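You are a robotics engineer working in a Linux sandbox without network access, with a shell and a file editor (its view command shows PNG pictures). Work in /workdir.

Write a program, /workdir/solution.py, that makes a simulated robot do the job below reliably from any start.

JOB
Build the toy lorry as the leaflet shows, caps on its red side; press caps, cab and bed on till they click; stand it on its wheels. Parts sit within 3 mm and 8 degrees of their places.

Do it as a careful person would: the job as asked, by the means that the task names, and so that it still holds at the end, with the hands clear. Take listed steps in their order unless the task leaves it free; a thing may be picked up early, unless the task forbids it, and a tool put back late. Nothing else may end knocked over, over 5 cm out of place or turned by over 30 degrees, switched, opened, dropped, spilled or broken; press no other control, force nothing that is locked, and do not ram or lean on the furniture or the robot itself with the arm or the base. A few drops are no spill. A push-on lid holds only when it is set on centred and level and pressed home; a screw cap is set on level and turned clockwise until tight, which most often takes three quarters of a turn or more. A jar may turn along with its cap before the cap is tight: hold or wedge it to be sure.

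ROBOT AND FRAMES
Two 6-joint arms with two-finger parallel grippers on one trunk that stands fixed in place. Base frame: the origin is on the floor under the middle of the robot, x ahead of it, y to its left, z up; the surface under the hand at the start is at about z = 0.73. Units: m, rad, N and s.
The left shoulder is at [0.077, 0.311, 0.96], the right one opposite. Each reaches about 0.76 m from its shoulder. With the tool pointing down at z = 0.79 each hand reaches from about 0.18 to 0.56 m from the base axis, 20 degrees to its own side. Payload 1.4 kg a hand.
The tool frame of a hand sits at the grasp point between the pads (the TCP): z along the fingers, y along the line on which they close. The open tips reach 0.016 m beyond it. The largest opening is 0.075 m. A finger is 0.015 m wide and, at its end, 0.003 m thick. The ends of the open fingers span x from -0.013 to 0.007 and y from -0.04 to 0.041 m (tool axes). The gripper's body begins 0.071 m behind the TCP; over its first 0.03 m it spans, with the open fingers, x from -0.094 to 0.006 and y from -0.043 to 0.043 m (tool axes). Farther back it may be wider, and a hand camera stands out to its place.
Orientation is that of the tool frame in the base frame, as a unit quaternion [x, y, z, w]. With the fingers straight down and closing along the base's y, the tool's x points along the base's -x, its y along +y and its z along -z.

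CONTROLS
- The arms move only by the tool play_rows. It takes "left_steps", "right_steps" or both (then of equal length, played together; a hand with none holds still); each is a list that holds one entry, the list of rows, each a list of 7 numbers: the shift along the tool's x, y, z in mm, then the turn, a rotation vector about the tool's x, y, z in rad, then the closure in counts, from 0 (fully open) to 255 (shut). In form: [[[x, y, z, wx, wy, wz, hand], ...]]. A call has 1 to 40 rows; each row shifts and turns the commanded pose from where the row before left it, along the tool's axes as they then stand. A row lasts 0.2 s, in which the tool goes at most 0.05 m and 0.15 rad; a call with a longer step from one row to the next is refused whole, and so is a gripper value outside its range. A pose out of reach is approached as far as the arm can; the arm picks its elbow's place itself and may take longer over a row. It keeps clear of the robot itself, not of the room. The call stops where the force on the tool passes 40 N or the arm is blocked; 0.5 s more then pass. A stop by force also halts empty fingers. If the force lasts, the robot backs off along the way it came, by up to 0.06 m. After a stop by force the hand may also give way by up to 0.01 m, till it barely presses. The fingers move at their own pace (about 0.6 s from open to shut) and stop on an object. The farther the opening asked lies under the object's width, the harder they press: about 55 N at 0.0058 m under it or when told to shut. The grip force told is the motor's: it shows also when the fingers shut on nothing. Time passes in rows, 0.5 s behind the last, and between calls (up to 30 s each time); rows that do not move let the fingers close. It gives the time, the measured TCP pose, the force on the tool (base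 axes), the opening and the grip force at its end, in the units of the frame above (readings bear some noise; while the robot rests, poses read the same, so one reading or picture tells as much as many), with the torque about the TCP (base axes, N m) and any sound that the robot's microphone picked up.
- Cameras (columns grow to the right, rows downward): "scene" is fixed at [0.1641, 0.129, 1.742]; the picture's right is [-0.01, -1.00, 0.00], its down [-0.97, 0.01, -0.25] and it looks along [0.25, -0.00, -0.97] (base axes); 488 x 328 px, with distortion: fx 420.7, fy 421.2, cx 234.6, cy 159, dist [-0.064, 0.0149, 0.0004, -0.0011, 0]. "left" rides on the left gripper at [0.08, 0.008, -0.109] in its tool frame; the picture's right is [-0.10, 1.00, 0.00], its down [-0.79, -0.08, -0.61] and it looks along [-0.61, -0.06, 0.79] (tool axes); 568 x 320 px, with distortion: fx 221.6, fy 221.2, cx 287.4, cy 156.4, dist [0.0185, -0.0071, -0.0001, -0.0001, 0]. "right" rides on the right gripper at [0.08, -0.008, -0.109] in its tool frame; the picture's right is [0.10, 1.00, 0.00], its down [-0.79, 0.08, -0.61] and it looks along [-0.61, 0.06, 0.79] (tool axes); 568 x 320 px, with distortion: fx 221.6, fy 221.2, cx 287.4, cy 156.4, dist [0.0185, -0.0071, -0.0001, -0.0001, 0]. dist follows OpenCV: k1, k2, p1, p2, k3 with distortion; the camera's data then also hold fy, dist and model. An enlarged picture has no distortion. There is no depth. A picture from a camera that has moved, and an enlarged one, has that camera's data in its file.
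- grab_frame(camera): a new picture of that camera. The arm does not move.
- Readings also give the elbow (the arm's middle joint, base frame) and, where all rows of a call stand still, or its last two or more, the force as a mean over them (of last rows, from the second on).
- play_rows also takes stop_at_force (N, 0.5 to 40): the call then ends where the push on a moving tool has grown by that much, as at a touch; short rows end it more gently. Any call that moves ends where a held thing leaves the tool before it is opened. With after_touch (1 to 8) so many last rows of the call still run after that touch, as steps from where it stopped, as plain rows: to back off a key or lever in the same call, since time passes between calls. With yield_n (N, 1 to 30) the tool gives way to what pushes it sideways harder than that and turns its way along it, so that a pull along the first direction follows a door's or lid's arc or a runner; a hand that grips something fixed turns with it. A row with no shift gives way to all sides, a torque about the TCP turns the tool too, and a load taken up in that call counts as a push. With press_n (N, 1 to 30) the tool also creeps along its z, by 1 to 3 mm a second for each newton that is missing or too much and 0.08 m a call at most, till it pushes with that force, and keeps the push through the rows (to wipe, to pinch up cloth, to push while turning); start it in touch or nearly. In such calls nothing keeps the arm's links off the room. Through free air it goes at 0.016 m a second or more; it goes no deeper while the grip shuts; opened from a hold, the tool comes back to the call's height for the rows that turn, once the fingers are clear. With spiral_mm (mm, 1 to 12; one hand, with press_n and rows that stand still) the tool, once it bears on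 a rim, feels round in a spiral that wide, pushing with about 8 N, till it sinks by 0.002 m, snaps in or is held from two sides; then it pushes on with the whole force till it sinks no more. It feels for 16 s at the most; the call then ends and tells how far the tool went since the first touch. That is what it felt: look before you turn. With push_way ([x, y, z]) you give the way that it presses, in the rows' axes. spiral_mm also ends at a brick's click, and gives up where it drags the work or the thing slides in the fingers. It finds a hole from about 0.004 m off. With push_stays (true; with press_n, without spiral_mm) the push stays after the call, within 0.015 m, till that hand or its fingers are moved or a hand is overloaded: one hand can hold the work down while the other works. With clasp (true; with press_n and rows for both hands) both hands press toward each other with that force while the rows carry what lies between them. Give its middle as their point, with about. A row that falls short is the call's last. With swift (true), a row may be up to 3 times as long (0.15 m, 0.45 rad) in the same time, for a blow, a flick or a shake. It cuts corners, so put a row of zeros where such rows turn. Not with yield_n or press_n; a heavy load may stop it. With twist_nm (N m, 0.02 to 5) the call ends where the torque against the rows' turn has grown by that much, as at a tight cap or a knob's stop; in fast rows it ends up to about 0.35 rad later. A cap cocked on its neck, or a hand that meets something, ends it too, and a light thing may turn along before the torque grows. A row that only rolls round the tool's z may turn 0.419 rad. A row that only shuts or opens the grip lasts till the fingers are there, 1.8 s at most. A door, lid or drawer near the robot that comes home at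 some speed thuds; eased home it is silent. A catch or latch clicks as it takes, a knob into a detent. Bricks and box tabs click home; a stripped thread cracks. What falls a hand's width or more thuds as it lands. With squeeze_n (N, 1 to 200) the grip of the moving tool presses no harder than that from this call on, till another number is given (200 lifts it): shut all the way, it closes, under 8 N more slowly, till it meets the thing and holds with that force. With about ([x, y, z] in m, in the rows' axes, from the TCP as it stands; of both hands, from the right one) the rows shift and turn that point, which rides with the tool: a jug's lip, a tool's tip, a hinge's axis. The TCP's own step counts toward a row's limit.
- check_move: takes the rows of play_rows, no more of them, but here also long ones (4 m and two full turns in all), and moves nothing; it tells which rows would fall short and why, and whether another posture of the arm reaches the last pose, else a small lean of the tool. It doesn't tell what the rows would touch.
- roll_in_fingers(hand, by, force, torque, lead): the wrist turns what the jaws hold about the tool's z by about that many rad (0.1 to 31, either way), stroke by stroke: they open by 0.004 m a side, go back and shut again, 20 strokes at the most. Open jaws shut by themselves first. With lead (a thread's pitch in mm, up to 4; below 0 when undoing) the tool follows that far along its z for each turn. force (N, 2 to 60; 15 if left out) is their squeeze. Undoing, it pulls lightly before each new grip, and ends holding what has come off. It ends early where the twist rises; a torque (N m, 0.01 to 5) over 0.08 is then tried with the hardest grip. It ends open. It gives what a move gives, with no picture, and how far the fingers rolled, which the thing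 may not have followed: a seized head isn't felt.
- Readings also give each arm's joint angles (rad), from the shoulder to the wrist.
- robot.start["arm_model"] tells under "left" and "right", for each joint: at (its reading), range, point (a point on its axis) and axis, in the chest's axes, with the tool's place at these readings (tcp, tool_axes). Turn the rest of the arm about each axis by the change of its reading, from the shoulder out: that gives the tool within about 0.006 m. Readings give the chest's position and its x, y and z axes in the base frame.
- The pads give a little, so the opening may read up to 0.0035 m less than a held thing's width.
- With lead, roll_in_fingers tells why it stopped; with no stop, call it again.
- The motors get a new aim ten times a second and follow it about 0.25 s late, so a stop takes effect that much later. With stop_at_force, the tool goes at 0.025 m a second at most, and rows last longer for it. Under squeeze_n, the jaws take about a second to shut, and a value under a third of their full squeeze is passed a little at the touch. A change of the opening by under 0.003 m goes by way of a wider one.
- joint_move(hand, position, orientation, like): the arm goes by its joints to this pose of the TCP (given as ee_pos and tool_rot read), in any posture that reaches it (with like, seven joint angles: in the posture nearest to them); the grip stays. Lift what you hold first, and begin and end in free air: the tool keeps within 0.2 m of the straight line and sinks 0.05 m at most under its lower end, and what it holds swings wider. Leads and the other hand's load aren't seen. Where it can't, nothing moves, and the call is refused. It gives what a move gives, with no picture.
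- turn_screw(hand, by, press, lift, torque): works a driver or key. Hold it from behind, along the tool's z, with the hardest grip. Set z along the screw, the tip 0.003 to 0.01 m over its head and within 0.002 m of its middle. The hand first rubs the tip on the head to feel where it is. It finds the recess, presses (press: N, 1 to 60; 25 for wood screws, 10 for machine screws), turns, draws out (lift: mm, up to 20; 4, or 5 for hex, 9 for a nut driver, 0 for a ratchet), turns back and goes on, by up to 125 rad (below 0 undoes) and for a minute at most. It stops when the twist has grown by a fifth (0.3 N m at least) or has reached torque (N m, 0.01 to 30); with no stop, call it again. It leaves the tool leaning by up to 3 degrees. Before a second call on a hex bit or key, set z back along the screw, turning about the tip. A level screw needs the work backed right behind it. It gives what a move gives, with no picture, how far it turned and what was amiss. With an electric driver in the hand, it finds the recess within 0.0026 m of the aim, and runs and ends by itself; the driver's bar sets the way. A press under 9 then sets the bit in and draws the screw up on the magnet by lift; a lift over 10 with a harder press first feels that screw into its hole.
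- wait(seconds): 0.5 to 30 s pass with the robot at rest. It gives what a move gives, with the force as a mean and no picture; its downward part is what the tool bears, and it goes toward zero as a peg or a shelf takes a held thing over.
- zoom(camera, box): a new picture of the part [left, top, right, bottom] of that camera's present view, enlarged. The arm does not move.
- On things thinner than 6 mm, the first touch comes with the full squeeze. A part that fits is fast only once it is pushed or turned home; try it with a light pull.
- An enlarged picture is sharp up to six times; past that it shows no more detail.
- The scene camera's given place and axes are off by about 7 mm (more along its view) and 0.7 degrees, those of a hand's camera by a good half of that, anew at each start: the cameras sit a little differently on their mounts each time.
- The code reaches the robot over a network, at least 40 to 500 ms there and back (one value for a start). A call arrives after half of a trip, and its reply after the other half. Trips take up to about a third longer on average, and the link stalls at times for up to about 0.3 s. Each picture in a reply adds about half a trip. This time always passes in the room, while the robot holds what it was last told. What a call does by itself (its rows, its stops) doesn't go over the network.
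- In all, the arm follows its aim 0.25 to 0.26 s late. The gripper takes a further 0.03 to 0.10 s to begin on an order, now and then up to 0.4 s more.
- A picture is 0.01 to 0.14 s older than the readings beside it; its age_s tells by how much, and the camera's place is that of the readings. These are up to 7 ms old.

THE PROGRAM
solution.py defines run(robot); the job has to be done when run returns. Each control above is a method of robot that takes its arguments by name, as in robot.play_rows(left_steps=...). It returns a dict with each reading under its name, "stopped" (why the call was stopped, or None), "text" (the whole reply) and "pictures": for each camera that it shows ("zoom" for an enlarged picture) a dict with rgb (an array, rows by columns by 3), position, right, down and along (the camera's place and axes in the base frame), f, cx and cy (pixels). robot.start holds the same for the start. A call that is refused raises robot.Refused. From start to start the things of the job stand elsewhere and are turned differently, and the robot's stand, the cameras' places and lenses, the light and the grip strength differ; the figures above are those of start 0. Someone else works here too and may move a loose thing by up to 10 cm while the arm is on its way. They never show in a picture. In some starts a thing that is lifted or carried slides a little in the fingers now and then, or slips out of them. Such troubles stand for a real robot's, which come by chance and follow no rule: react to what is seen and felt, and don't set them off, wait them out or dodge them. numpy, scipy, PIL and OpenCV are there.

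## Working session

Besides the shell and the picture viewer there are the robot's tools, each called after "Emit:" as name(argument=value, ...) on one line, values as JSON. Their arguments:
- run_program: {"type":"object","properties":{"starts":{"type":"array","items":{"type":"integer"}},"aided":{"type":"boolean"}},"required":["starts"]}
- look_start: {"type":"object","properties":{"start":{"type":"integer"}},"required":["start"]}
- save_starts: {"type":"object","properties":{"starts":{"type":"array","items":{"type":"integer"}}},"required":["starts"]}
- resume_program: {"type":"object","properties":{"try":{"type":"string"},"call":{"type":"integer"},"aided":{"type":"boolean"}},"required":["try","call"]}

Start 0 reads:
t: 0.0
left_ee_pos: [0.335, 0.5149, 0.9517]
left_tool_rot: [-0.002, 1.0, 0.009, 0.003]
left_contact_force: [-0.7, 0.4, 0.2]
left_moment: [0.01, 0.03, 0.0]
left_width: 0.0749
left_grip_force: 0.1
left_joint angles: [-0.588, 0.428, 0.0, 1.414, 1.286, 1.583, -0.585]
left_elbow: [0.168, 0.372, 1.2]
right_ee_pos: [0.3481, -0.1845, 0.9499]
right_tool_rot: [-0.001, 1.0, 0.006, 0.001]
right_contact_force: [-1.4, -0.7, -0.1]
right_moment: [-0.03, 0.01, -0.02]
right_width: 0.0749
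right_grip_force: 0.0
right_joint angles: [0.33, 0.305, 0.0, 1.592, 1.241, 1.56, 0.328]
right_elbow: [0.1537, -0.268, 1.212]
chest position: [-0.0002, -0.0, 0.9601]
chest axes: [[1.0, -0.0004, 0.0], [0.0004, 1.0, 0.0], [0.0, 0.0, 1.0]]
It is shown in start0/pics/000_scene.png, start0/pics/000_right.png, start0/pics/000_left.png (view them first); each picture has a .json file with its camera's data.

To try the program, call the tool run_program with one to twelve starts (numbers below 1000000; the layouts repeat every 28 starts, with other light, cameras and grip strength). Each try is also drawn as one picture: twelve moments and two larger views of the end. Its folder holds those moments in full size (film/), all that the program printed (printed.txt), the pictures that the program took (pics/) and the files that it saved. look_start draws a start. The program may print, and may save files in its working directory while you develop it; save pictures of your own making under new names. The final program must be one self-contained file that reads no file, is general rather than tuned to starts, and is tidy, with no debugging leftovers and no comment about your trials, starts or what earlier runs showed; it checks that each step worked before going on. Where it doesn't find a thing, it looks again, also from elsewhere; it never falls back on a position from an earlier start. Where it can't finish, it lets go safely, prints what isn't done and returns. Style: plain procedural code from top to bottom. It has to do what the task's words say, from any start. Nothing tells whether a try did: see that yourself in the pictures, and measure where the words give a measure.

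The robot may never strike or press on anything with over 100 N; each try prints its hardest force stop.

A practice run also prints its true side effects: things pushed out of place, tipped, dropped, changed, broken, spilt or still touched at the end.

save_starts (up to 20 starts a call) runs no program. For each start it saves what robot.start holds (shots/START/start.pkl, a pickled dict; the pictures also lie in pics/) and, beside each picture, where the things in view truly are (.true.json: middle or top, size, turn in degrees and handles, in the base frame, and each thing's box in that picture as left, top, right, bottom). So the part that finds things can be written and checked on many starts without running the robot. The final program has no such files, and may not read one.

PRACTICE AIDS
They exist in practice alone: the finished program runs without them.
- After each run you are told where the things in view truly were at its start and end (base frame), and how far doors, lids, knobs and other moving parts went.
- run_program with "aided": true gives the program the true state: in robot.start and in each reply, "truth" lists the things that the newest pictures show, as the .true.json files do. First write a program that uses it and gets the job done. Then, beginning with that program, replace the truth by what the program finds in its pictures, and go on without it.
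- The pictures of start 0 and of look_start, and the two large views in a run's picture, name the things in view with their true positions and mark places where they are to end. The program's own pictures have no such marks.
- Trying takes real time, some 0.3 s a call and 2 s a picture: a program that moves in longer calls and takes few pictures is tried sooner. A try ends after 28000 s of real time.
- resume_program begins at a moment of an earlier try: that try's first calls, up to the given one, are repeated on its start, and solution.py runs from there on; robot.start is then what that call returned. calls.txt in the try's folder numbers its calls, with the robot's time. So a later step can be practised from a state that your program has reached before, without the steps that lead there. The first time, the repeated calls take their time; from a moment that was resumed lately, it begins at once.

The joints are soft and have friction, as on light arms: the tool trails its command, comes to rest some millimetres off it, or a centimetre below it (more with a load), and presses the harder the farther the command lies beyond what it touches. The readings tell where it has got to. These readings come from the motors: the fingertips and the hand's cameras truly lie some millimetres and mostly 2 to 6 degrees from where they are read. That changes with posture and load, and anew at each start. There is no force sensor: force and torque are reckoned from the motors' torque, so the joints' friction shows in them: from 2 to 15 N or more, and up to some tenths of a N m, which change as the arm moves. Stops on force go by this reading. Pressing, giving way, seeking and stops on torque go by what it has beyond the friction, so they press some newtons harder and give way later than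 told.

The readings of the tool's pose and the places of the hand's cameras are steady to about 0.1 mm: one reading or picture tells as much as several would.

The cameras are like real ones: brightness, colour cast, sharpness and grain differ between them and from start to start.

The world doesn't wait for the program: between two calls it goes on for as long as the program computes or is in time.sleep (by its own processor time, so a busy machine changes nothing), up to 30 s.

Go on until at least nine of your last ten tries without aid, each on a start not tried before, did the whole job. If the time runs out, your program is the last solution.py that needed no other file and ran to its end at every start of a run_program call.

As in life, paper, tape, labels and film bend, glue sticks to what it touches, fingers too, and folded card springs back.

```bash
cd /workdir; ls -laR . | head -50; cat start0/pics/*.json; nproc; free -g; python3 -c "import cv2, scipy, numpy; print(cv2.__version__, scipy.__version__, numpy.__version__)"; pip list 2>/dev/null
```

```text
.:
total 16
drwxr-xr-x  4 agent agent 4096 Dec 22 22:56 .
drwxr-xr-x 22 root  root  4096 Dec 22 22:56 ..
drwxr-xr-x  2 agent agent 4096 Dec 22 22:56 pics
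drwxr-xr-x  3 agent agent 4096 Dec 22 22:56 start0

./pics:
total 8
drwxr-xr-x 2 agent agent 4096 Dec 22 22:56 .
drwxr-xr-x 4 agent agent 4096 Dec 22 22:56 ..

./start0:
total 12
drwxr-xr-x 3 agent agent 4096 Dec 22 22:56 .
drwxr-xr-x 4 agent agent 4096 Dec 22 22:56 ..
drwxr-xr-x 2 agent agent 4096 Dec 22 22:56 pics

./start0/pics:
total 688
drwxr-xr-x 2 agent agent   4096 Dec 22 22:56 .
drwxr-xr-x 3 agent agent   4096 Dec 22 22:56 ..
-rw-r--r-- 1 agent agent    277 Jan  1  1970 000_left.json
-rw-r--r-- 1 agent agent 220024 Jan  1  1970 000_left.png
-rw-r--r-- 1 agent agent    274 Jan  1  1970 000_right.json
-rw-r--r-- 1 agent agent 224676 Jan  1  1970 000_right.png
-rw-r--r-- 1 agent agent    275 Jan  1  1970 000_scene.json
-rw-r--r-- 1 agent agent 234155 Jan  1  1970 000_scene.png
{"position": [0.2547, 0.5208, 1.0613], "right": [0.0946, 0.9954, 0.016], "down": [0.7856, -0.0845, 0.613], "along": [0.6116, -0.0455, -0.7899], "f": 221.6, "cx": 287.4, "cy": 156.4, "fy": 221.2, "dist": [0.0185, -0.0071, -0.0001, -0.0001, 0], "model": "radial", "age_s": 0.103}{"position": [0.2688, -0.1931, 1.0596], "right": [-0.1, 0.9949, 0.011], "down": [0.787, 0.0723, 0.6128], "along": [0.6088, 0.0699, -0.7902], "f": 221.6, "cx": 287.4, "cy": 156.4, "fy": 221.2, "dist": [0.0185, -0.0071, -0.0001, -0.0001, 0], "model": "radial", "age_s": 0.116}{"position": [0.1641, 0.129, 1.742], "right": [-0.0112, -0.9999, 0.0], "down": [-0.9679, 0.0109, -0.2512], "along": [0.2512, -0.0028, -0.9679], "f": 420.7, "cx": 234.6, "cy": 159.0, "fy": 421.2, "dist": [-0.064, 0.0149, 0.0004, -0.0011, 0], "model": "radial", "age_s": 0.096}2
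               total        used        free      shared  buff/cache   available
Mem:               3           0           3           0           0           3
Swap:              0           0           0
4.12.0 1.16.1 2.3.5
```

View /workdir/start0/pics/000_scene.png

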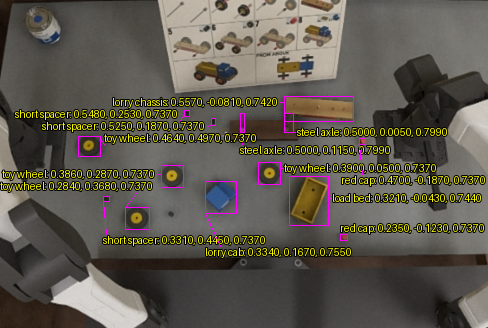

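View /workdir/start0/pics/000_right.png

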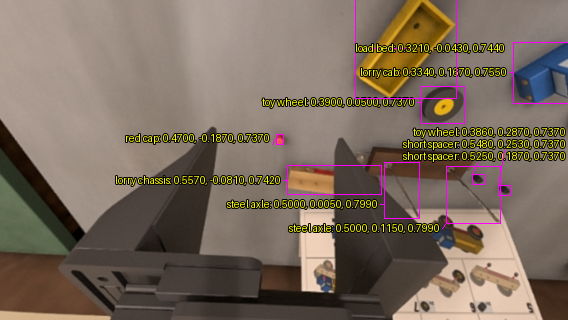

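View /workdir/start0/pics/000_left.png

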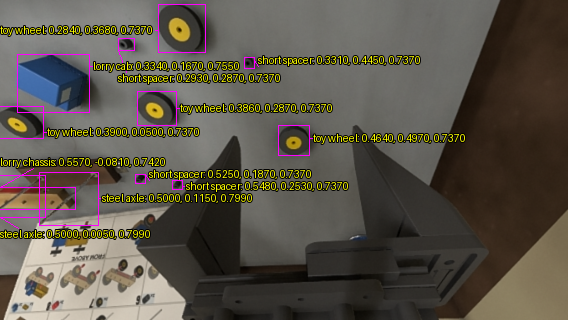

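Emit:
save_starts(starts=[0,1,2,3,4,5,6,7,8,9,10,11,12,13])

```text
shots/0: start.pkl, pics/000_scene.true.json, pics/000_right.true.json, pics/000_left.true.json
shots/1: start.pkl, pics/000_scene.true.json, pics/000_right.true.json, pics/000_left.true.json
shots/2: start.pkl, pics/000_scene.true.json, pics/000_right.true.json, pics/000_left.true.json
shots/3: start.pkl, pics/000_scene.true.json, pics/000_right.true.json, pics/000_left.true.json
shots/4: start.pkl, pics/000_scene.true.json, pics/000_right.true.json, pics/000_left.true.json
shots/5: start.pkl, pics/000_scene.true.json, pics/000_right.true.json, pics/000_left.true.json
shots/6: start.pkl, pics/000_scene.true.json, pics/000_right.true.json, pics/000_left.true.json
shots/7: start.pkl, pics/000_scene.true.json, pics/000_right.true.json, pics/000_left.true.json
shots/8: start.pkl, pics/000_scene.true.json, pics/000_right.true.json, pics/000_left.true.json
shots/9: start.pkl, pics/000_scene.true.json, pics/000_right.true.json, pics/000_left.true.json
shots/10: start.pkl, pics/000_scene.true.json, pics/000_right.true.json, pics/000_left.true.json
shots/11: start.pkl, pics/000_scene.true.json, pics/000_right.true.json, pics/000_left.true.json
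shots/12: start.pkl, pics/000_scene.true.json, pics/000_right.true.json, pics/000_left.true.json
shots/13: start.pkl, pics/000_scene.true.json, pics/000_right.true.json, pics/000_left.true.json
```

Emit:
look_start(start=1)

```text
t: 0.0
left_ee_pos: [0.233, 0.494, 0.9841]
left_tool_rot: [-0.001, 1.0, 0.008, -0.001]
left_contact_force: [-0.3, -1.1, 0.9]
left_moment: [-0.01, 0.01, -0.05]
left_width: 0.075
left_grip_force: 0.1
left_joint angles: [-0.724, 0.065, 0.0, 1.744, 1.326, 1.583, -0.721]
left_elbow: [0.088, 0.324, 1.223]
right_ee_pos: [0.2672, -0.0476, 0.9813]
right_tool_rot: [-0.002, 1.0, -0.008, -0.004]
right_contact_force: [0.6, 0.0, -0.6]
right_moment: [0.04, 0.0, 0.01]
right_width: 0.075
right_grip_force: 0.0
right_joint angles: [0.791, 0.342, 0.0, 1.421, 1.396, 1.576, 0.787]
right_elbow: [0.1361, -0.223, 1.2088]
chest position: [-0.0001, 0.0001, 0.96]
chest axes: [[1.0, -0.0004, 0.0], [0.0004, 1.0, 0.0], [0.0, 0.0, 1.0]]
pictures: runs/002_start1/pics/000_scene.png, runs/002_start1/pics/000_right.png, runs/002_start1/pics/000_left.png
```

```bash
cd /workdir; cat shots/0/pics/000_scene.true.json; echo; python3 -c "
import pickle
d=pickle.load(open('shots/0/start.pkl','rb'))
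for k,v in d.items():
    if k=='pictures':
        for c,p in v.items(): print(c,{a:(b if a!='rgb' else b.shape) for a,b in p.items()})
    else: print(k,':',v)
"; ls shots/0/pics
```

```text
{"time_s": 0.0, "things": [{"name": "lorry chassis", "centre": [0.557, -0.081, 0.742], "size": [0.17, 0.044, 0.025], "yaw": -95.0, "tilt": 0, "foot_top_z": [0.73, 0.755], "box": [284, 96, 353, 121]}, {"name": "steel axle", "centre": [0.5, 0.115, 0.799], "size": [0.012, 0.012, 0.122], "yaw": -90.0, "tilt": 0, "foot_top_z": [0.738, 0.86], "box": [240, 113, 244, 132]}, {"name": "toy wheel", "centre": [0.386, 0.287, 0.737], "size": [0.052, 0.052, 0.014], "yaw": 50.0, "tilt": 0, "foot_top_z": [0.73, 0.744], "box": [161, 165, 183, 187]}, {"name": "short spacer", "centre": [0.525, 0.187, 0.737], "size": [0.011, 0.011, 0.014], "yaw": 155.0, "tilt": 0, "foot_top_z": [0.73, 0.744], "box": [211, 118, 215, 125]}, {"name": "toy wheel", "centre": [0.464, 0.497, 0.737], "size": [0.052, 0.052, 0.014], "yaw": -38.0, "tilt": 0, "foot_top_z": [0.73, 0.744], "box": [78, 136, 100, 156]}, {"name": "short spacer", "centre": [0.331, 0.445, 0.737], "size": [0.011, 0.011, 0.014], "yaw": -121.0, "tilt": 0, "foot_top_z": [0.73, 0.744], "box": [103, 196, 109, 201]}, {"name": "steel axle", "centre": [0.5, 0.005, 0.799], "size": [0.012, 0.012, 0.122], "yaw": -90.0, "tilt": 0, "foot_top_z": [0.738, 0.86], "box": [284, 113, 293, 132]}, {"name": "toy wheel", "centre": [0.284, 0.368, 0.737], "size": [0.052, 0.052, 0.014], "yaw": -120.0, "tilt": 0, "foot_top_z": [0.73, 0.744], "box": [125, 207, 149, 229]}, {"name": "short spacer", "centre": [0.548, 0.253, 0.737], "size": [0.011, 0.011, 0.014], "yaw": 114.0, "tilt": 0, "foot_top_z": [0.73, 0.744], "box": [184, 110, 189, 116]}, {"name": "toy wheel", "centre": [0.39, 0.05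, 0.737], "size": [0.052, 0.052, 0.014], "yaw": -10.0, "tilt": 0, "foot_top_z": [0.73, 0.744], "box": [258, 162, 280, 184]}, {"name": "short spacer", "centre": [0.293, 0.287, 0.737], "size": [0.011, 0.011, 0.014], "yaw": 14.0, "tilt": 0, "foot_top_z": [0.73, 0.744]}, {"name": "red cap", "centre": [0.235, -0.123, 0.737], "size": [0.012, 0.012, 0.015], "yaw": -151.0, "tilt": 0, "foot_top_z": [0.73, 0.745], "box": [340, 234, 347, 240]}, {"name": "red cap", "centre": [0.47, -0.187, 0.737], "size": [0.012, 0.012, 0.015], "yaw": 27.0, "tilt": 0, "foot_top_z": [0.73, 0.745], "box": [359, 138, 365, 144]}, {"name": "lorry cab", "centre": [0.334, 0.167, 0.755], "size": [0.06, 0.046, 0.05], "yaw": -44.0, "tilt": 0, "foot_top_z": [0.73, 0.78], "box": [205, 181, 236, 213]}, {"name": "load bed", "centre": [0.321, -0.043, 0.744], "size": [0.1, 0.054, 0.028], "yaw": -25.0, "tilt": 0, "foot_top_z": [0.73, 0.758], "box": [289, 176, 328, 225]}]}
stopped : None
text : t: 0.0
left_ee_pos: [0.335, 0.5149, 0.9517]
left_tool_rot: [-0.002, 1.0, 0.009, 0.003]
left_contact_force: [-0.7, 0.4, 0.2]
left_moment: [0.01, 0.03, 0.0]
left_width: 0.0749
left_grip_force: 0.1
left_joint angles: [-0.588, 0.428, 0.0, 1.414, 1.286, 1.583, -0.585]
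left_elbow: [0.168, 0.372, 1.2]
right_ee_pos: [0.3481, -0.1845, 0.9499]
right_tool_rot: [-0.001, 1.0, 0.006, 0.001]
right_contact_force: [-1.4, -0.7, -0.1]
right_moment: [-0.03, 0.01, -0.02]
right_width: 0.0749
right_grip_force: 0.0
right_joint angles: [0.33, 0.305, 0.0, 1.592, 1.241, 1.56, 0.328]
right_elbow: [0.1537, -0.268, 1.212]
chest position: [-0.0002, -0.0, 0.9601]
chest axes: [[1.0, -0.0004, 0.0], [0.0004, 1.0, 0.0], [0.0, 0.0, 1.0]]
t : 0.0
left_ee_pos : [0.335, 0.5149, 0.9517]
left_tool_rot : [-0.002, 1.0, 0.009, 0.003]
left_contact_force : [-0.7, 0.4, 0.2]
left_moment : [0.01, 0.03, 0.0]
left_width : 0.0749
left_grip_force : 0.1
left_joint angles : [-0.588, 0.428, 0.0, 1.414, 1.286, 1.583, -0.585]
left_elbow : [0.168, 0.372, 1.2]
right_ee_pos : [0.3481, -0.1845, 0.9499]
right_tool_rot : [-0.001, 1.0, 0.006, 0.001]
right_contact_force : [-1.4, -0.7, -0.1]
right_moment : [-0.03, 0.01, -0.02]
right_width : 0.0749
right_grip_force : 0.0
right_joint angles : [0.33, 0.305, 0.0, 1.592, 1.241, 1.56, 0.328]
right_elbow : [0.1537, -0.268, 1.212]
chest position : [-0.0002, -0.0, 0.9601]
chest axes : [[1.0, -0.0004, 0.0], [0.0004, 1.0, 0.0], [0.0, 0.0, 1.0]]
scene {'position': array([0.1641, 0.129 , 1.742 ]), 'right': array([-0.0112, -0.9999,  0.    ]), 'down': array([-0.9679,  0.0109, -0.2512]), 'along': array([ 0.2512, -0.0028, -0.9679]), 'f': 420.7, 'cx': 234.6, 'cy': 159.0, 'fy': 421.2, 'dist': array([-0.064 ,  0.0149,  0.0004, -0.0011,  0.    ]), 'model': 'radial', 'age_s': 0.096, 'rgb': (328, 488, 3)}
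right {'position': array([ 0.2688, -0.1931,  1.0596]), 'right': array([-0.1   ,  0.9949,  0.011 ]), 'down': array([0.787 , 0.0723, 0.6128]), 'along': array([ 0.6088,  0.0699, -0.7902]), 'f': 221.6, 'cx': 287.4, 'cy': 156.4, 'fy': 221.2, 'dist': array([ 0.0185, -0.0071, -0.0001, -0.0001,  0.    ]), 'model': 'radial', 'age_s': 0.116, 'rgb': (320, 568, 3)}
left {'position': array([0.2547, 0.5208, 1.0613]), 'right': array([0.0946, 0.9954, 0.016 ]), 'down': array([ 0.7856, -0.0845,  0.613 ]), 'along': array([ 0.6116, -0.0455, -0.7899]), 'f': 221.6, 'cx': 287.4, 'cy': 156.4, 'fy': 221.2, 'dist': array([ 0.0185, -0.0071, -0.0001, -0.0001,  0.    ]), 'model': 'radial', 'age_s': 0.103, 'rgb': (320, 568, 3)}
arm_model : {'left': {'at': [-0.58818, 0.42761, 0.0, 1.41441, 1.28631, 1.58266, -0.58503], 'range': [[-2.58309, 3.01942], [-1.53589, 2.05949], [0.0, 0.0], [0.03491, 3.05433], [-1.53589, 1.53589], [0.03491, 3.10669], [-2.05949, 2.05949]], 'point': [[0.06, 0.3, -0.0409], [0.0767, 0.3111, 0.0], [0.0767, 0.3111, 0.0], [0.1677, 0.3718, 0.2402], [0.3775, 0.5117, 0.2324], [0.4111, 0.5342, 0.1589], [0.3784, 0.5129, 0.1231]], 'axis': [[0.0, 0.0, -1.0], [-0.5549, 0.8319, 0.0], [0.0, 0.0, 0.0], [-0.5549, 0.8319, 0.0], [-0.5549, 0.8319, 0.0], [0.8319, 0.5548, 0.0131], [-0.0043, -0.0171, 0.9998]], 'slides': [False, False, False, False, False, False, False], 'tcp': [0.335, 0.515, -0.0081], 'tool_axes': [[-1.0, -0.0033, -0.0044], [-0.0034, 0.9998, 0.0171], [0.0043, 0.0171, -0.9998]]}, 'right': {'at': [0.33039, 0.30526, 0.0, 1.59104, 1.24041, 1.55963, 0.32777], 'range': [[-2.58309, 3.01942], [-1.53589, 2.05949], [0.0, 0.0], [0.03491, 3.05433], [-1.53589, 1.53589], [0.03491, 3.10669], [-2.05949, 2.05949]], 'point': [[0.06, -0.3, -0.0409], [0.0789, -0.2935, 0.0], [0.0789, -0.2935, 0.0], [0.154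, -0.2678, 0.2518], [0.3917, -0.1862, 0.2303], [0.4294, -0.1733, 0.1565], [0.3921, -0.1857, 0.121]], 'axis': [[0.0, 0.0, 1.0], [-0.3244, 0.9459, 0.0], [0.0, 0.0, 0.0], [-0.3244, 0.9459, 0.0], [-0.3244, 0.9459, 0.0], [-0.9459, -0.3243, -0.005], [0.0011, 0.0122, -0.9999]], 'slides': [False, False, False, False, False, False, False], 'tcp': [0.3482, -0.1842, -0.01], 'tool_axes': [[-1.0, -0.0026, -0.0011], [-0.0026, 0.9999, 0.0122], [0.0011, 0.0122, -0.9999]]}}
000_left.json
000_left.png
000_left.true.json
000_right.json
000_right.png
000_right.true.json
000_scene.json
000_scene.png
000_scene.true.json
```

```bash
cd /workdir; mkdir -p v; python3 -c "
import pickle,cv2,numpy as np
ims=[]
for s in range(12):
    d=pickle.load(open(f'shots/{s}/start.pkl','rb'))
    im=d['pictures']['scene']['rgb'][:,:,::-1].copy()
    print(im.shape)
    im=cv2.resize(im,(488,328))
    ims.append(im)
m=np.vstack([np.hstack(ims[i*3:i*3+3]) for i in range(4)])
cv2.imwrite('v/m.png',m)
"
```

```text
(328, 488, 3)
(328, 488, 3)
(328, 488, 3)
(328, 488, 3)
(328, 488, 3)
(328, 488, 3)
(328, 488, 3)
(328, 488, 3)
(328, 488, 3)
(328, 488, 3)
(328, 488, 3)
(328, 488, 3)
```

View /workdir/v/m.png

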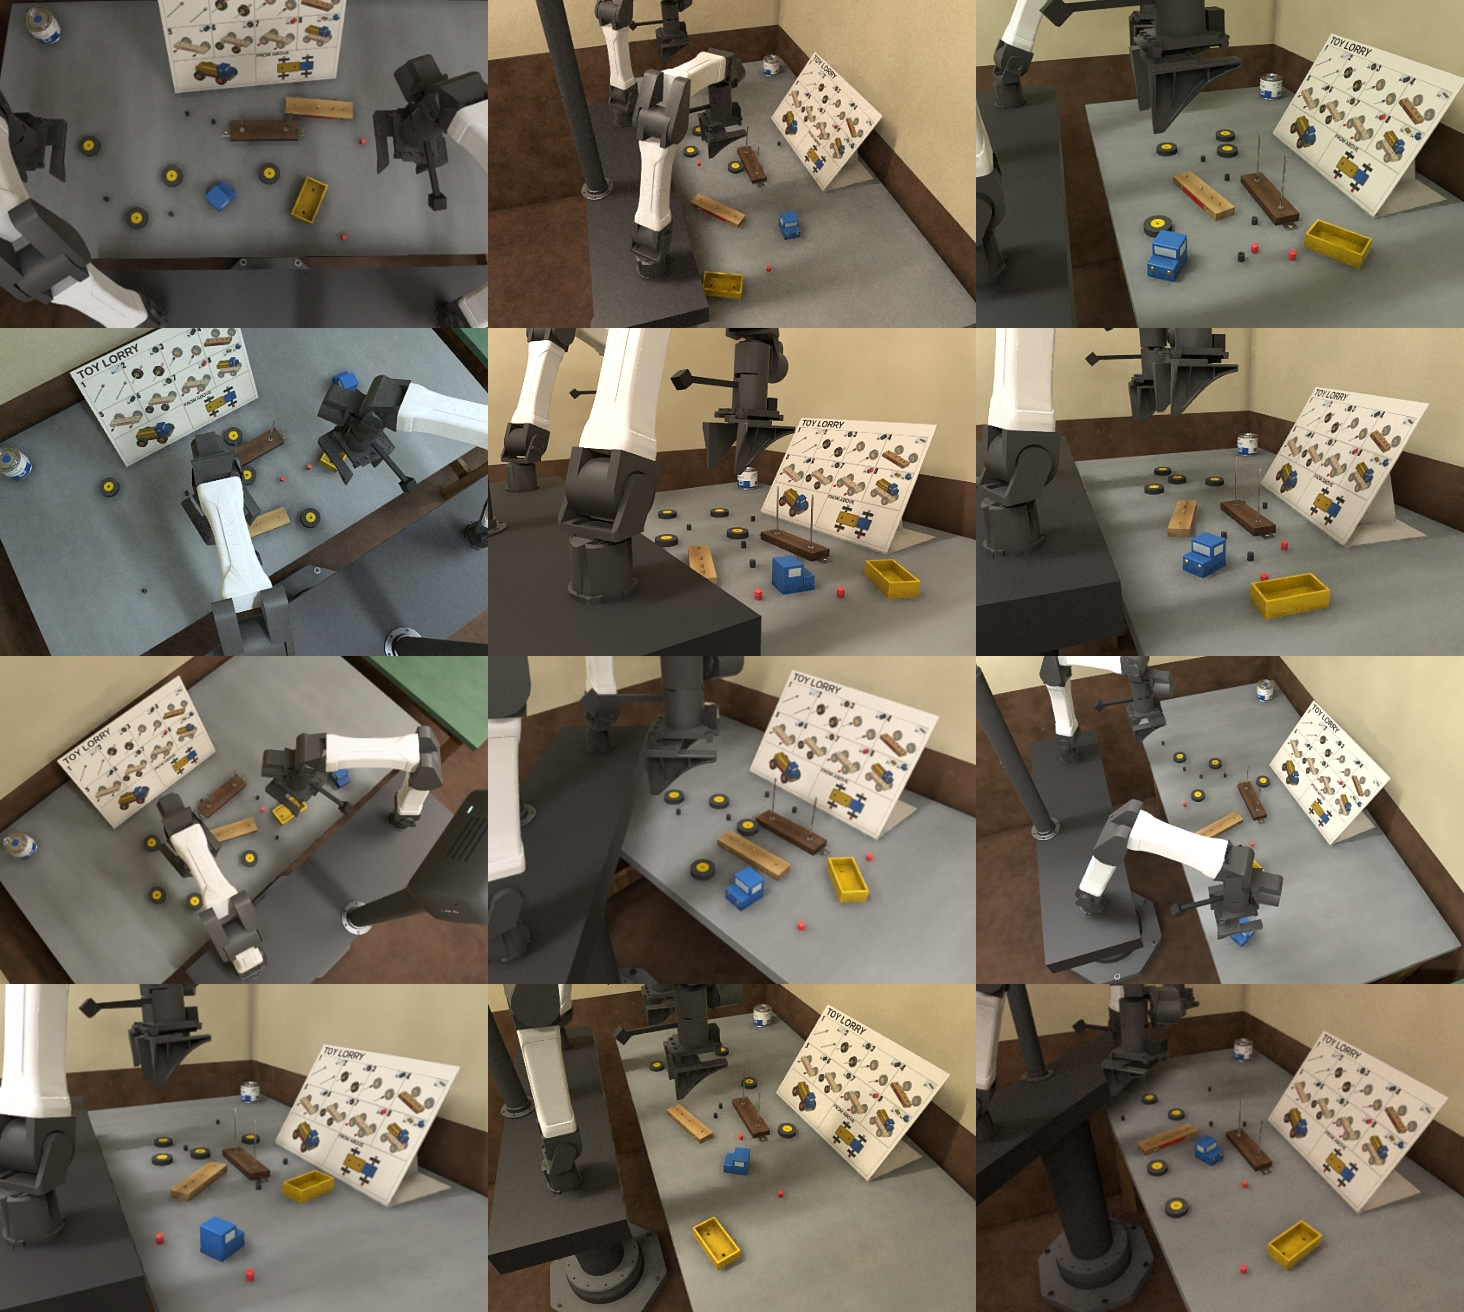

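```bash
cd /workdir; cat > solution.py <<'E'
import numpy as np, cv2
def run(robot):
    def z(cam, box, name):
        r = robot.zoom(camera=cam, box=box)
        p = r['pictures']['zoom']
        print(name, p['rgb'].shape, {k:v for k,v in p.items() if k!='rgb'})
        print(r['text'])
    z('scene',[290,85,450,220],'leaf')
    z('scene',[295,95,375,155],'leaf')
    z('scene',[365,100,445,160],'leaf')
    z('scene',[280,130,360,190],'leaf')
    z('scene',[350,135,430,195],'leaf')
    z('scene',[270,160,350,220],'leaf')
    z('scene',[330,160,410,220],'leaf')
    z('scene',[260,150,360,240],'jig')
    z('scene',[170,200,250,260],'ch')
    z('scene',[270,220,350,280],'cab')
    z('scene',[370,220,450,280],'bed')
E
python3 - <<'E'
import json,glob
for s in range(14):
    seen={}
    for c in ['scene','left','right']:
        for t in json.load(open(f'/workdir/shots/{s}/pics/000_{c}.true.json'))['things']:
            seen[(t['name'],tuple(t['centre']))]=t
    print('start',s)
    for k in sorted(seen): print('  ',k,seen[k]['yaw'],seen[k]['tilt'],seen[k]['size'])
E
```

```text
start 0
   ('load bed', (0.321, -0.043, 0.744)) -25.0 0 [0.1, 0.054, 0.028]
   ('lorry cab', (0.334, 0.167, 0.755)) -44.0 0 [0.06, 0.046, 0.05]
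   ('lorry chassis', (0.557, -0.081, 0.742)) -95.0 0 [0.17, 0.044, 0.025]
   ('red cap', (0.235, -0.123, 0.737)) -151.0 0 [0.012, 0.012, 0.015]
   ('red cap', (0.47, -0.187, 0.737)) 27.0 0 [0.012, 0.012, 0.015]
   ('short spacer', (0.293, 0.287, 0.737)) 14.0 0 [0.011, 0.011, 0.014]
   ('short spacer', (0.331, 0.445, 0.737)) -121.0 0 [0.011, 0.011, 0.014]
   ('short spacer', (0.525, 0.187, 0.737)) 155.0 0 [0.011, 0.011, 0.014]
   ('short spacer', (0.548, 0.253, 0.737)) 114.0 0 [0.011, 0.011, 0.014]
   ('steel axle', (0.5, 0.005, 0.799)) -90.0 0 [0.012, 0.012, 0.122]
   ('steel axle', (0.5, 0.115, 0.799)) -90.0 0 [0.012, 0.012, 0.122]
   ('toy wheel', (0.284, 0.368, 0.737)) -120.0 0 [0.052, 0.052, 0.014]
   ('toy wheel', (0.386, 0.287, 0.737)) 50.0 0 [0.052, 0.052, 0.014]
   ('toy wheel', (0.39, 0.05, 0.737)) -10.0 0 [0.052, 0.052, 0.014]
   ('toy wheel', (0.464, 0.497, 0.737)) -38.0 0 [0.052, 0.052, 0.014]
start 1
   ('load bed', (0.227, -0.318, 0.744)) -22.0 0 [0.1, 0.054, 0.028]
   ('lorry cab', (0.465, -0.188, 0.755)) -94.0 0 [0.06, 0.046, 0.05]
   ('lorry chassis', (0.284, -0.062, 0.742)) -48.0 0 [0.17, 0.044, 0.025]
   ('red cap', (0.28, 0.162, 0.737)) 40.0 0 [0.012, 0.012, 0.015]
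   ('red cap', (0.361, -0.299, 0.737)) -85.0 0 [0.012, 0.012, 0.015]
   ('short spacer', (0.175, 0.348, 0.737)) -147.0 0 [0.011, 0.011, 0.014]
   ('short spacer', (0.338, 0.277, 0.737)) 94.0 0 [0.011, 0.011, 0.014]
   ('short spacer', (0.417, 0.281, 0.737)) 154.0 0 [0.011, 0.011, 0.014]
   ('steel axle', (0.45, 0.055, 0.799)) -90.0 0 [0.012, 0.012, 0.122]
   ('steel axle', (0.45, 0.165, 0.799)) -90.0 0 [0.012, 0.012, 0.122]
   ('toy wheel', (0.267, 0.232, 0.737)) 114.0 0 [0.052, 0.052, 0.014]
   ('toy wheel', (0.323, 0.34, 0.737)) 83.0 0 [0.052, 0.052, 0.014]
   ('toy wheel', (0.394, 0.112, 0.737)) 17.0 0 [0.052, 0.052, 0.014]
   ('toy wheel', (0.487, 0.466, 0.737)) 55.0 0 [0.052, 0.052, 0.014]
start 2
   ('load bed', (0.596, -0.271, 0.744)) -54.0 0 [0.1, 0.054, 0.028]
   ('lorry cab', (0.308, -0.221, 0.755)) -127.0 0 [0.06, 0.046, 0.05]
   ('lorry chassis', (0.425, -0.039, 0.742)) -76.0 0 [0.17, 0.044, 0.025]
   ('red cap', (0.458, -0.23, 0.737)) 124.0 0 [0.012, 0.012, 0.015]
   ('red cap', (0.51, -0.268, 0.737)) 10.0 0 [0.012, 0.012, 0.015]
   ('short spacer', (0.427, -0.243, 0.737)) -91.0 0 [0.011, 0.011, 0.014]
   ('short spacer', (0.478, 0.115, 0.737)) 76.0 0 [0.011, 0.011, 0.014]
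   ('short spacer', (0.491, -0.156, 0.737)) 32.0 0 [0.011, 0.011, 0.014]
   ('short spacer', (0.501, 0.013, 0.737)) -62.0 0 [0.011, 0.011, 0.014]
   ('steel axle', (0.55, -0.145, 0.799)) -90.0 0 [0.012, 0.012, 0.122]
   ('steel axle', (0.55, -0.035, 0.799)) -90.0 0 [0.012, 0.012, 0.122]
   ('toy wheel', (0.315, -0.115, 0.737)) -97.0 0 [0.052, 0.052, 0.014]
   ('toy wheel', (0.408, 0.193, 0.737)) -35.0 0 [0.052, 0.052, 0.014]
   ('toy wheel', (0.549, 0.137, 0.737)) -84.0 0 [0.052, 0.052, 0.014]
   ('toy wheel', (0.577, 0.224, 0.737)) -127.0 0 [0.052, 0.052, 0.014]
start 3
   ('load bed', (0.426, -0.182, 0.744)) 117.0 0 [0.1, 0.054, 0.028]
   ('lorry cab', (0.59, -0.324, 0.755)) -8.0 0 [0.06, 0.046, 0.05]
   ('lorry chassis', (0.364, 0.114, 0.742)) 80.0 0 [0.17, 0.044, 0.025]
   ('red cap', (0.431, -0.094, 0.737)) 154.0 0 [0.012, 0.012, 0.015]
   ('red cap', (0.44, -0.013, 0.737)) -97.0 0 [0.012, 0.012, 0.015]
   ('short spacer', (0.369, 0.44, 0.737)) -149.0 0 [0.011, 0.011, 0.014]
   ('short spacer', (0.506, 0.141, 0.737)) 81.0 0 [0.011, 0.011, 0.014]
   ('short spacer', (0.536, 0.226, 0.737)) 141.0 0 [0.011, 0.011, 0.014]
   ('short spacer', (0.546, 0.18, 0.737)) -169.0 0 [0.011, 0.011, 0.014]
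   ('steel axle', (0.55, -0.045, 0.799)) -90.0 0 [0.012, 0.012, 0.122]
   ('steel axle', (0.55, 0.065, 0.799)) -90.0 0 [0.012, 0.012, 0.122]
   ('toy wheel', (0.311, -0.018, 0.737)) 6.0 0 [0.052, 0.052, 0.014]
   ('toy wheel', (0.496, 0.064, 0.737)) 166.0 0 [0.052, 0.052, 0.014]
   ('toy wheel', (0.613, 0.036, 0.737)) 61.0 0 [0.052, 0.052, 0.014]
   ('toy wheel', (0.657, 0.396, 0.737)) -11.0 0 [0.052, 0.052, 0.014]
start 4
   ('load bed', (0.561, -0.284, 0.744)) 62.0 0 [0.1, 0.054, 0.028]
   ('lorry cab', (0.415, -0.193, 0.755)) -15.0 0 [0.06, 0.046, 0.05]
   ('lorry chassis', (0.322, -0.036, 0.742)) -116.0 0 [0.17, 0.044, 0.025]
   ('red cap', (0.338, -0.197, 0.737)) -125.0 0 [0.012, 0.012, 0.015]
   ('red cap', (0.455, -0.266, 0.737)) 148.0 0 [0.012, 0.012, 0.015]
   ('short spacer', (0.411, -0.081, 0.737)) -113.0 0 [0.011, 0.011, 0.014]
   ('short spacer', (0.42, 0.201, 0.737)) -98.0 0 [0.011, 0.011, 0.014]
   ('short spacer', (0.459, 0.018, 0.737)) 36.0 0 [0.011, 0.011, 0.014]
   ('short spacer', (0.6, 0.176, 0.737)) -134.0 0 [0.011, 0.011, 0.014]
   ('steel axle', (0.55, -0.095, 0.799)) -90.0 0 [0.012, 0.012, 0.122]
   ('steel axle', (0.55, 0.015, 0.799)) -90.0 0 [0.012, 0.012, 0.122]
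   ('toy wheel', (0.329, 0.137, 0.737)) 15.0 0 [0.052, 0.052, 0.014]
   ('toy wheel', (0.427, 0.342, 0.737)) 103.0 0 [0.052, 0.052, 0.014]
   ('toy wheel', (0.494, 0.093, 0.737)) 84.0 0 [0.052, 0.052, 0.014]
   ('toy wheel', (0.557, 0.277, 0.737)) 12.0 0 [0.052, 0.052, 0.014]
start 5
   ('load bed', (0.412, -0.359, 0.744)) 176.0 0 [0.1, 0.054, 0.028]
   ('lorry cab', (0.338, -0.211, 0.755)) -152.0 0 [0.06, 0.046, 0.05]
   ('lorry chassis', (0.372, 0.005, 0.742)) 65.0 0 [0.17, 0.044, 0.025]
   ('red cap', (0.407, -0.294, 0.737)) -151.0 0 [0.012, 0.012, 0.015]
   ('red cap', (0.501, -0.199, 0.737)) -24.0 0 [0.012, 0.012, 0.015]
   ('short spacer', (0.416, -0.113, 0.737)) 157.0 0 [0.011, 0.011, 0.014]
   ('short spacer', (0.423, -0.214, 0.737)) 119.0 0 [0.011, 0.011, 0.014]
   ('short spacer', (0.575, 0.012, 0.737)) -98.0 0 [0.011, 0.011, 0.014]
   ('steel axle', (0.5, -0.095, 0.799)) -90.0 0 [0.012, 0.012, 0.122]
   ('steel axle', (0.5, 0.015, 0.799)) -90.0 0 [0.012, 0.012, 0.122]
   ('toy wheel', (0.365, 0.231, 0.737)) 24.0 0 [0.052, 0.052, 0.014]
   ('toy wheel', (0.435, 0.399, 0.737)) 13.0 0 [0.052, 0.052, 0.014]
   ('toy wheel', (0.449, 0.297, 0.737)) 172.0 0 [0.052, 0.052, 0.014]
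   ('toy wheel', (0.54, 0.239, 0.737)) 167.0 0 [0.052, 0.052, 0.014]
start 6
   ('leaflet', (0.738, 0.125, 0.863)) -92.0 0 [0.42, 0.193, 0.265]
   ('load bed', (0.318, -0.116, 0.744)) 83.0 0 [0.1, 0.054, 0.028]
   ('lorry cab', (0.288, -0.321, 0.755)) 169.0 0 [0.06, 0.046, 0.05]
   ('lorry chassis', (0.393, 0.073, 0.742)) 66.0 0 [0.17, 0.044, 0.025]
   ('red cap', (0.378, -0.056, 0.737)) -92.0 0 [0.012, 0.012, 0.015]
   ('red cap', (0.407, -0.363, 0.737)) -89.0 0 [0.012, 0.012, 0.015]
   ('short spacer', (0.28, -0.027, 0.737)) -140.0 0 [0.011, 0.011, 0.014]
   ('short spacer', (0.397, 0.2, 0.737)) 19.0 0 [0.011, 0.011, 0.014]
   ('short spacer', (0.419, -0.072, 0.737)) -29.0 0 [0.011, 0.011, 0.014]
   ('steel axle', (0.5, -0.045, 0.799)) -90.0 0 [0.012, 0.012, 0.122]
   ('steel axle', (0.5, 0.065, 0.799)) -90.0 0 [0.012, 0.012, 0.122]
   ('toy wheel', (0.288, 0.083, 0.737)) -176.0 0 [0.052, 0.052, 0.014]
   ('toy wheel', (0.302, 0.295, 0.737)) 48.0 0 [0.052, 0.052, 0.014]
   ('toy wheel', (0.393, 0.368, 0.737)) 92.0 0 [0.052, 0.052, 0.014]
   ('toy wheel', (0.53, 0.278, 0.737)) -2.0 0 [0.052, 0.052, 0.014]
start 7
   ('load bed', (0.617, -0.05, 0.744)) 94.0 0 [0.1, 0.054, 0.028]
   ('lorry cab', (0.408, -0.086, 0.755)) -141.0 0 [0.06, 0.046, 0.05]
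   ('lorry chassis', (0.431, 0.031, 0.742)) 137.0 0 [0.17, 0.044, 0.025]
   ('red cap', (0.508, -0.164, 0.737)) 90.0 0 [0.012, 0.012, 0.015]
   ('red cap', (0.685, 0.023, 0.737)) -33.0 0 [0.012, 0.012, 0.015]
   ('short spacer', (0.257, 0.193, 0.737)) -79.0 0 [0.011, 0.011, 0.014]
   ('short spacer', (0.381, 0.171, 0.737)) -170.0 0 [0.011, 0.011, 0.014]
   ('short spacer', (0.485, 0.273, 0.737)) -135.0 0 [0.011, 0.011, 0.014]
   ('short spacer', (0.547, 0.203, 0.737)) 132.0 0 [0.011, 0.011, 0.014]
   ('small enamel tin', (0.318, 0.728, 0.766)) -45.0 0 [0.074, 0.074, 0.072]
   ('steel axle', (0.484, 0.152, 0.799)) -45.0 0 [0.012, 0.012, 0.122]
   ('steel axle', (0.562, 0.074, 0.799)) -45.0 0 [0.012, 0.012, 0.122]
   ('toy wheel', (0.241, 0.26, 0.737)) -115.0 0 [0.052, 0.052, 0.014]
   ('toy wheel', (0.325, -0.015, 0.737)) 7.0 0 [0.052, 0.052, 0.014]
   ('toy wheel', (0.358, 0.239, 0.737)) -122.0 0 [0.052, 0.052, 0.014]
   ('toy wheel', (0.426, 0.131, 0.737)) 131.0 0 [0.052, 0.052, 0.014]
start 8
   ('load bed', (0.519, -0.28, 0.744)) 21.0 0 [0.1, 0.054, 0.028]
   ('lorry cab', (0.44, -0.457, 0.755)) -149.0 0 [0.06, 0.046, 0.05]
   ('lorry chassis', (0.499, -0.071, 0.742)) -164.0 0 [0.17, 0.044, 0.025]
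   ('red cap', (0.413, 0.066, 0.737)) 79.0 0 [0.012, 0.012, 0.015]
   ('red cap', (0.583, -0.171, 0.737)) -178.0 0 [0.012, 0.012, 0.015]
   ('short spacer', (0.416, 0.414, 0.737)) 90.0 0 [0.011, 0.011, 0.014]
   ('short spacer', (0.46, 0.24, 0.737)) -13.0 0 [0.011, 0.011, 0.014]
   ('short spacer', (0.51, 0.182, 0.737)) 107.0 0 [0.011, 0.011, 0.014]
   ('short spacer', (0.599, 0.161, 0.737)) -140.0 0 [0.011, 0.011, 0.014]
   ('steel axle', (0.65, -0.045, 0.799)) -90.0 0 [0.012, 0.012, 0.122]
   ('steel axle', (0.65, 0.065, 0.799)) -90.0 0 [0.012, 0.012, 0.122]
   ('toy wheel', (0.46, 0.309, 0.737)) -50.0 0 [0.052, 0.052, 0.014]
   ('toy wheel', (0.471, 0.093, 0.737)) 16.0 0 [0.052, 0.052, 0.014]
   ('toy wheel', (0.583, 0.233, 0.737)) 107.0 0 [0.052, 0.052, 0.014]
   ('toy wheel', (0.726, 0.086, 0.737)) -104.0 0 [0.052, 0.052, 0.014]
start 9
   ('load bed', (0.562, -0.126, 0.744)) 15.0 0 [0.1, 0.054, 0.028]
   ('lorry cab', (0.321, -0.245, 0.755)) 29.0 0 [0.06, 0.046, 0.05]
   ('lorry chassis', (0.369, 0.006, 0.742)) -139.0 0 [0.17, 0.044, 0.025]
   ('red cap', (0.23, -0.188, 0.737)) -122.0 0 [0.012, 0.012, 0.015]
   ('red cap', (0.327, -0.334, 0.737)) 72.0 0 [0.012, 0.012, 0.015]
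   ('short spacer', (0.4, 0.221, 0.737)) 69.0 0 [0.011, 0.011, 0.014]
   ('short spacer', (0.473, -0.071, 0.737)) -164.0 0 [0.011, 0.011, 0.014]
   ('short spacer', (0.566, 0.411, 0.737)) -126.0 0 [0.011, 0.011, 0.014]
   ('short spacer', (0.596, 0.029, 0.737)) 88.0 0 [0.011, 0.011, 0.014]
   ('steel axle', (0.5, 0.005, 0.799)) -90.0 0 [0.012, 0.012, 0.122]
   ('steel axle', (0.5, 0.115, 0.799)) -90.0 0 [0.012, 0.012, 0.122]
   ('toy wheel', (0.322, 0.164, 0.737)) -168.0 0 [0.052, 0.052, 0.014]
   ('toy wheel', (0.357, 0.289, 0.737)) 17.0 0 [0.052, 0.052, 0.014]
   ('toy wheel', (0.423, 0.165, 0.737)) -23.0 0 [0.052, 0.052, 0.014]
   ('toy wheel', (0.59, 0.214, 0.737)) -35.0 0 [0.052, 0.052, 0.014]
start 10
   ('load bed', (0.322, -0.463, 0.744)) -77.0 0 [0.1, 0.054, 0.028]
   ('lorry cab', (0.444, -0.263, 0.755)) 150.0 0 [0.06, 0.046, 0.05]
   ('lorry chassis', (0.374, -0.06, 0.742)) 109.0 0 [0.17, 0.044, 0.025]
   ('red cap', (0.492, -0.165, 0.737)) 149.0 0 [0.012, 0.012, 0.015]
   ('red cap', (0.507, -0.385, 0.737)) 12.0 0 [0.012, 0.012, 0.015]
   ('short spacer', (0.41, 0.145, 0.737)) -104.0 0 [0.011, 0.011, 0.014]
   ('short spacer', (0.442, 0.239, 0.737)) 30.0 0 [0.011, 0.011, 0.014]
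   ('short spacer', (0.457, -0.051, 0.737)) -58.0 0 [0.011, 0.011, 0.014]
   ('short spacer', (0.486, -0.011, 0.737)) 126.0 0 [0.011, 0.011, 0.014]
   ('steel axle', (0.55, -0.145, 0.799)) -90.0 0 [0.012, 0.012, 0.122]
   ('steel axle', (0.55, -0.035, 0.799)) -90.0 0 [0.012, 0.012, 0.122]
   ('toy wheel', (0.351, 0.285, 0.737)) 151.0 0 [0.052, 0.052, 0.014]
   ('toy wheel', (0.6, 0.309, 0.737)) -115.0 0 [0.052, 0.052, 0.014]
   ('toy wheel', (0.615, 0.076, 0.737)) 51.0 0 [0.052, 0.052, 0.014]
   ('toy wheel', (0.624, -0.182, 0.737)) -121.0 0 [0.052, 0.052, 0.014]
start 11
   ('load bed', (0.775, -0.241, 0.744)) 60.0 0 [0.1, 0.054, 0.028]
   ('lorry cab', (0.508, -0.025, 0.755)) -22.0 0 [0.06, 0.046, 0.05]
   ('lorry chassis', (0.375, 0.002, 0.742)) 58.0 0 [0.17, 0.044, 0.025]
   ('red cap', (0.629, -0.099, 0.737)) -18.0 0 [0.012, 0.012, 0.015]
   ('red cap', (0.697, -0.33, 0.737)) 163.0 0 [0.012, 0.012, 0.015]
   ('short spacer', (0.369, 0.333, 0.737)) 176.0 0 [0.011, 0.011, 0.014]
   ('short spacer', (0.456, 0.124, 0.737)) 170.0 0 [0.011, 0.011, 0.014]
   ('short spacer', (0.548, 0.162, 0.737)) 88.0 0 [0.011, 0.011, 0.014]
   ('steel axle', (0.555, 0.081, 0.799)) -45.0 0 [0.012, 0.012, 0.122]
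   ('steel axle', (0.633, 0.004, 0.799)) -45.0 0 [0.012, 0.012, 0.122]
   ('toy wheel', (0.213, 0.19, 0.737)) -145.0 0 [0.052, 0.052, 0.014]
   ('toy wheel', (0.337, 0.134, 0.737)) 64.0 0 [0.052, 0.052, 0.014]
   ('toy wheel', (0.406, -0.121, 0.737)) -105.0 0 [0.052, 0.052, 0.014]
   ('toy wheel', (0.511, -0.23, 0.737)) -128.0 0 [0.052, 0.052, 0.014]
start 12
   ('leaflet', (0.674, 0.001, 0.863)) -94.0 0 [0.42, 0.193, 0.265]
   ('load bed', (0.353, -0.276, 0.744)) 18.0 0 [0.1, 0.054, 0.028]
   ('lorry cab', (0.556, -0.304, 0.755)) -41.0 0 [0.06, 0.046, 0.05]
   ('lorry chassis', (0.301, 0.064, 0.742)) 97.0 0 [0.17, 0.044, 0.025]
   ('red cap', (0.296, -0.152, 0.737)) -92.0 0 [0.012, 0.012, 0.015]
   ('red cap', (0.396, -0.415, 0.737)) -31.0 0 [0.012, 0.012, 0.015]
   ('short spacer', (0.22, 0.229, 0.737)) -77.0 0 [0.011, 0.011, 0.014]
   ('short spacer', (0.371, 0.02, 0.737)) -146.0 0 [0.011, 0.011, 0.014]
   ('short spacer', (0.411, -0.032, 0.737)) 56.0 0 [0.011, 0.011, 0.014]
   ('short spacer', (0.541, 0.159, 0.737)) -2.0 0 [0.011, 0.011, 0.014]
   ('steel axle', (0.5, -0.095, 0.799)) -90.0 0 [0.012, 0.012, 0.122]
   ('steel axle', (0.5, 0.015, 0.799)) -90.0 0 [0.012, 0.012, 0.122]
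   ('toy wheel', (0.304, 0.256, 0.737)) -126.0 0 [0.052, 0.052, 0.014]
   ('toy wheel', (0.305, 0.376, 0.737)) -90.0 0 [0.052, 0.052, 0.014]
   ('toy wheel', (0.432, 0.251, 0.737)) -26.0 0 [0.052, 0.052, 0.014]
   ('toy wheel', (0.449, 0.364, 0.737)) -117.0 0 [0.052, 0.052, 0.014]
start 13
   ('leaflet', (0.693, -0.036, 0.863)) -94.0 0 [0.42, 0.193, 0.265]
   ('load bed', (0.51, -0.361, 0.744)) 151.0 0 [0.1, 0.054, 0.028]
   ('lorry cab', (0.304, -0.233, 0.755)) -62.0 0 [0.06, 0.046, 0.05]
   ('lorry chassis', (0.492, 0.143, 0.742)) -132.0 0 [0.17, 0.044, 0.025]
   ('red cap', (0.359, -0.13, 0.737)) 50.0 0 [0.012, 0.012, 0.015]
   ('red cap', (0.367, -0.349, 0.737)) 73.0 0 [0.012, 0.012, 0.015]
   ('short spacer', (0.285, -0.099, 0.737)) -148.0 0 [0.011, 0.011, 0.014]
   ('short spacer', (0.318, 0.339, 0.737)) -167.0 0 [0.011, 0.011, 0.014]
   ('short spacer', (0.411, 0.018, 0.737)) -177.0 0 [0.011, 0.011, 0.014]
   ('short spacer', (0.623, 0.23, 0.737)) 90.0 0 [0.011, 0.011, 0.014]
   ('steel axle', (0.45, -0.145, 0.799)) -90.0 0 [0.012, 0.012, 0.122]
   ('steel axle', (0.45, -0.035, 0.799)) -90.0 0 [0.012, 0.012, 0.122]
   ('toy wheel', (0.201, 0.007, 0.737)) -176.0 0 [0.052, 0.052, 0.014]
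   ('toy wheel', (0.304, -0.035, 0.737)) -104.0 0 [0.052, 0.052, 0.014]
   ('toy wheel', (0.361, 0.124, 0.737)) -132.0 0 [0.052, 0.052, 0.014]
   ('toy wheel', (0.37, 0.238, 0.737)) -11.0 0 [0.052, 0.052, 0.014]
```

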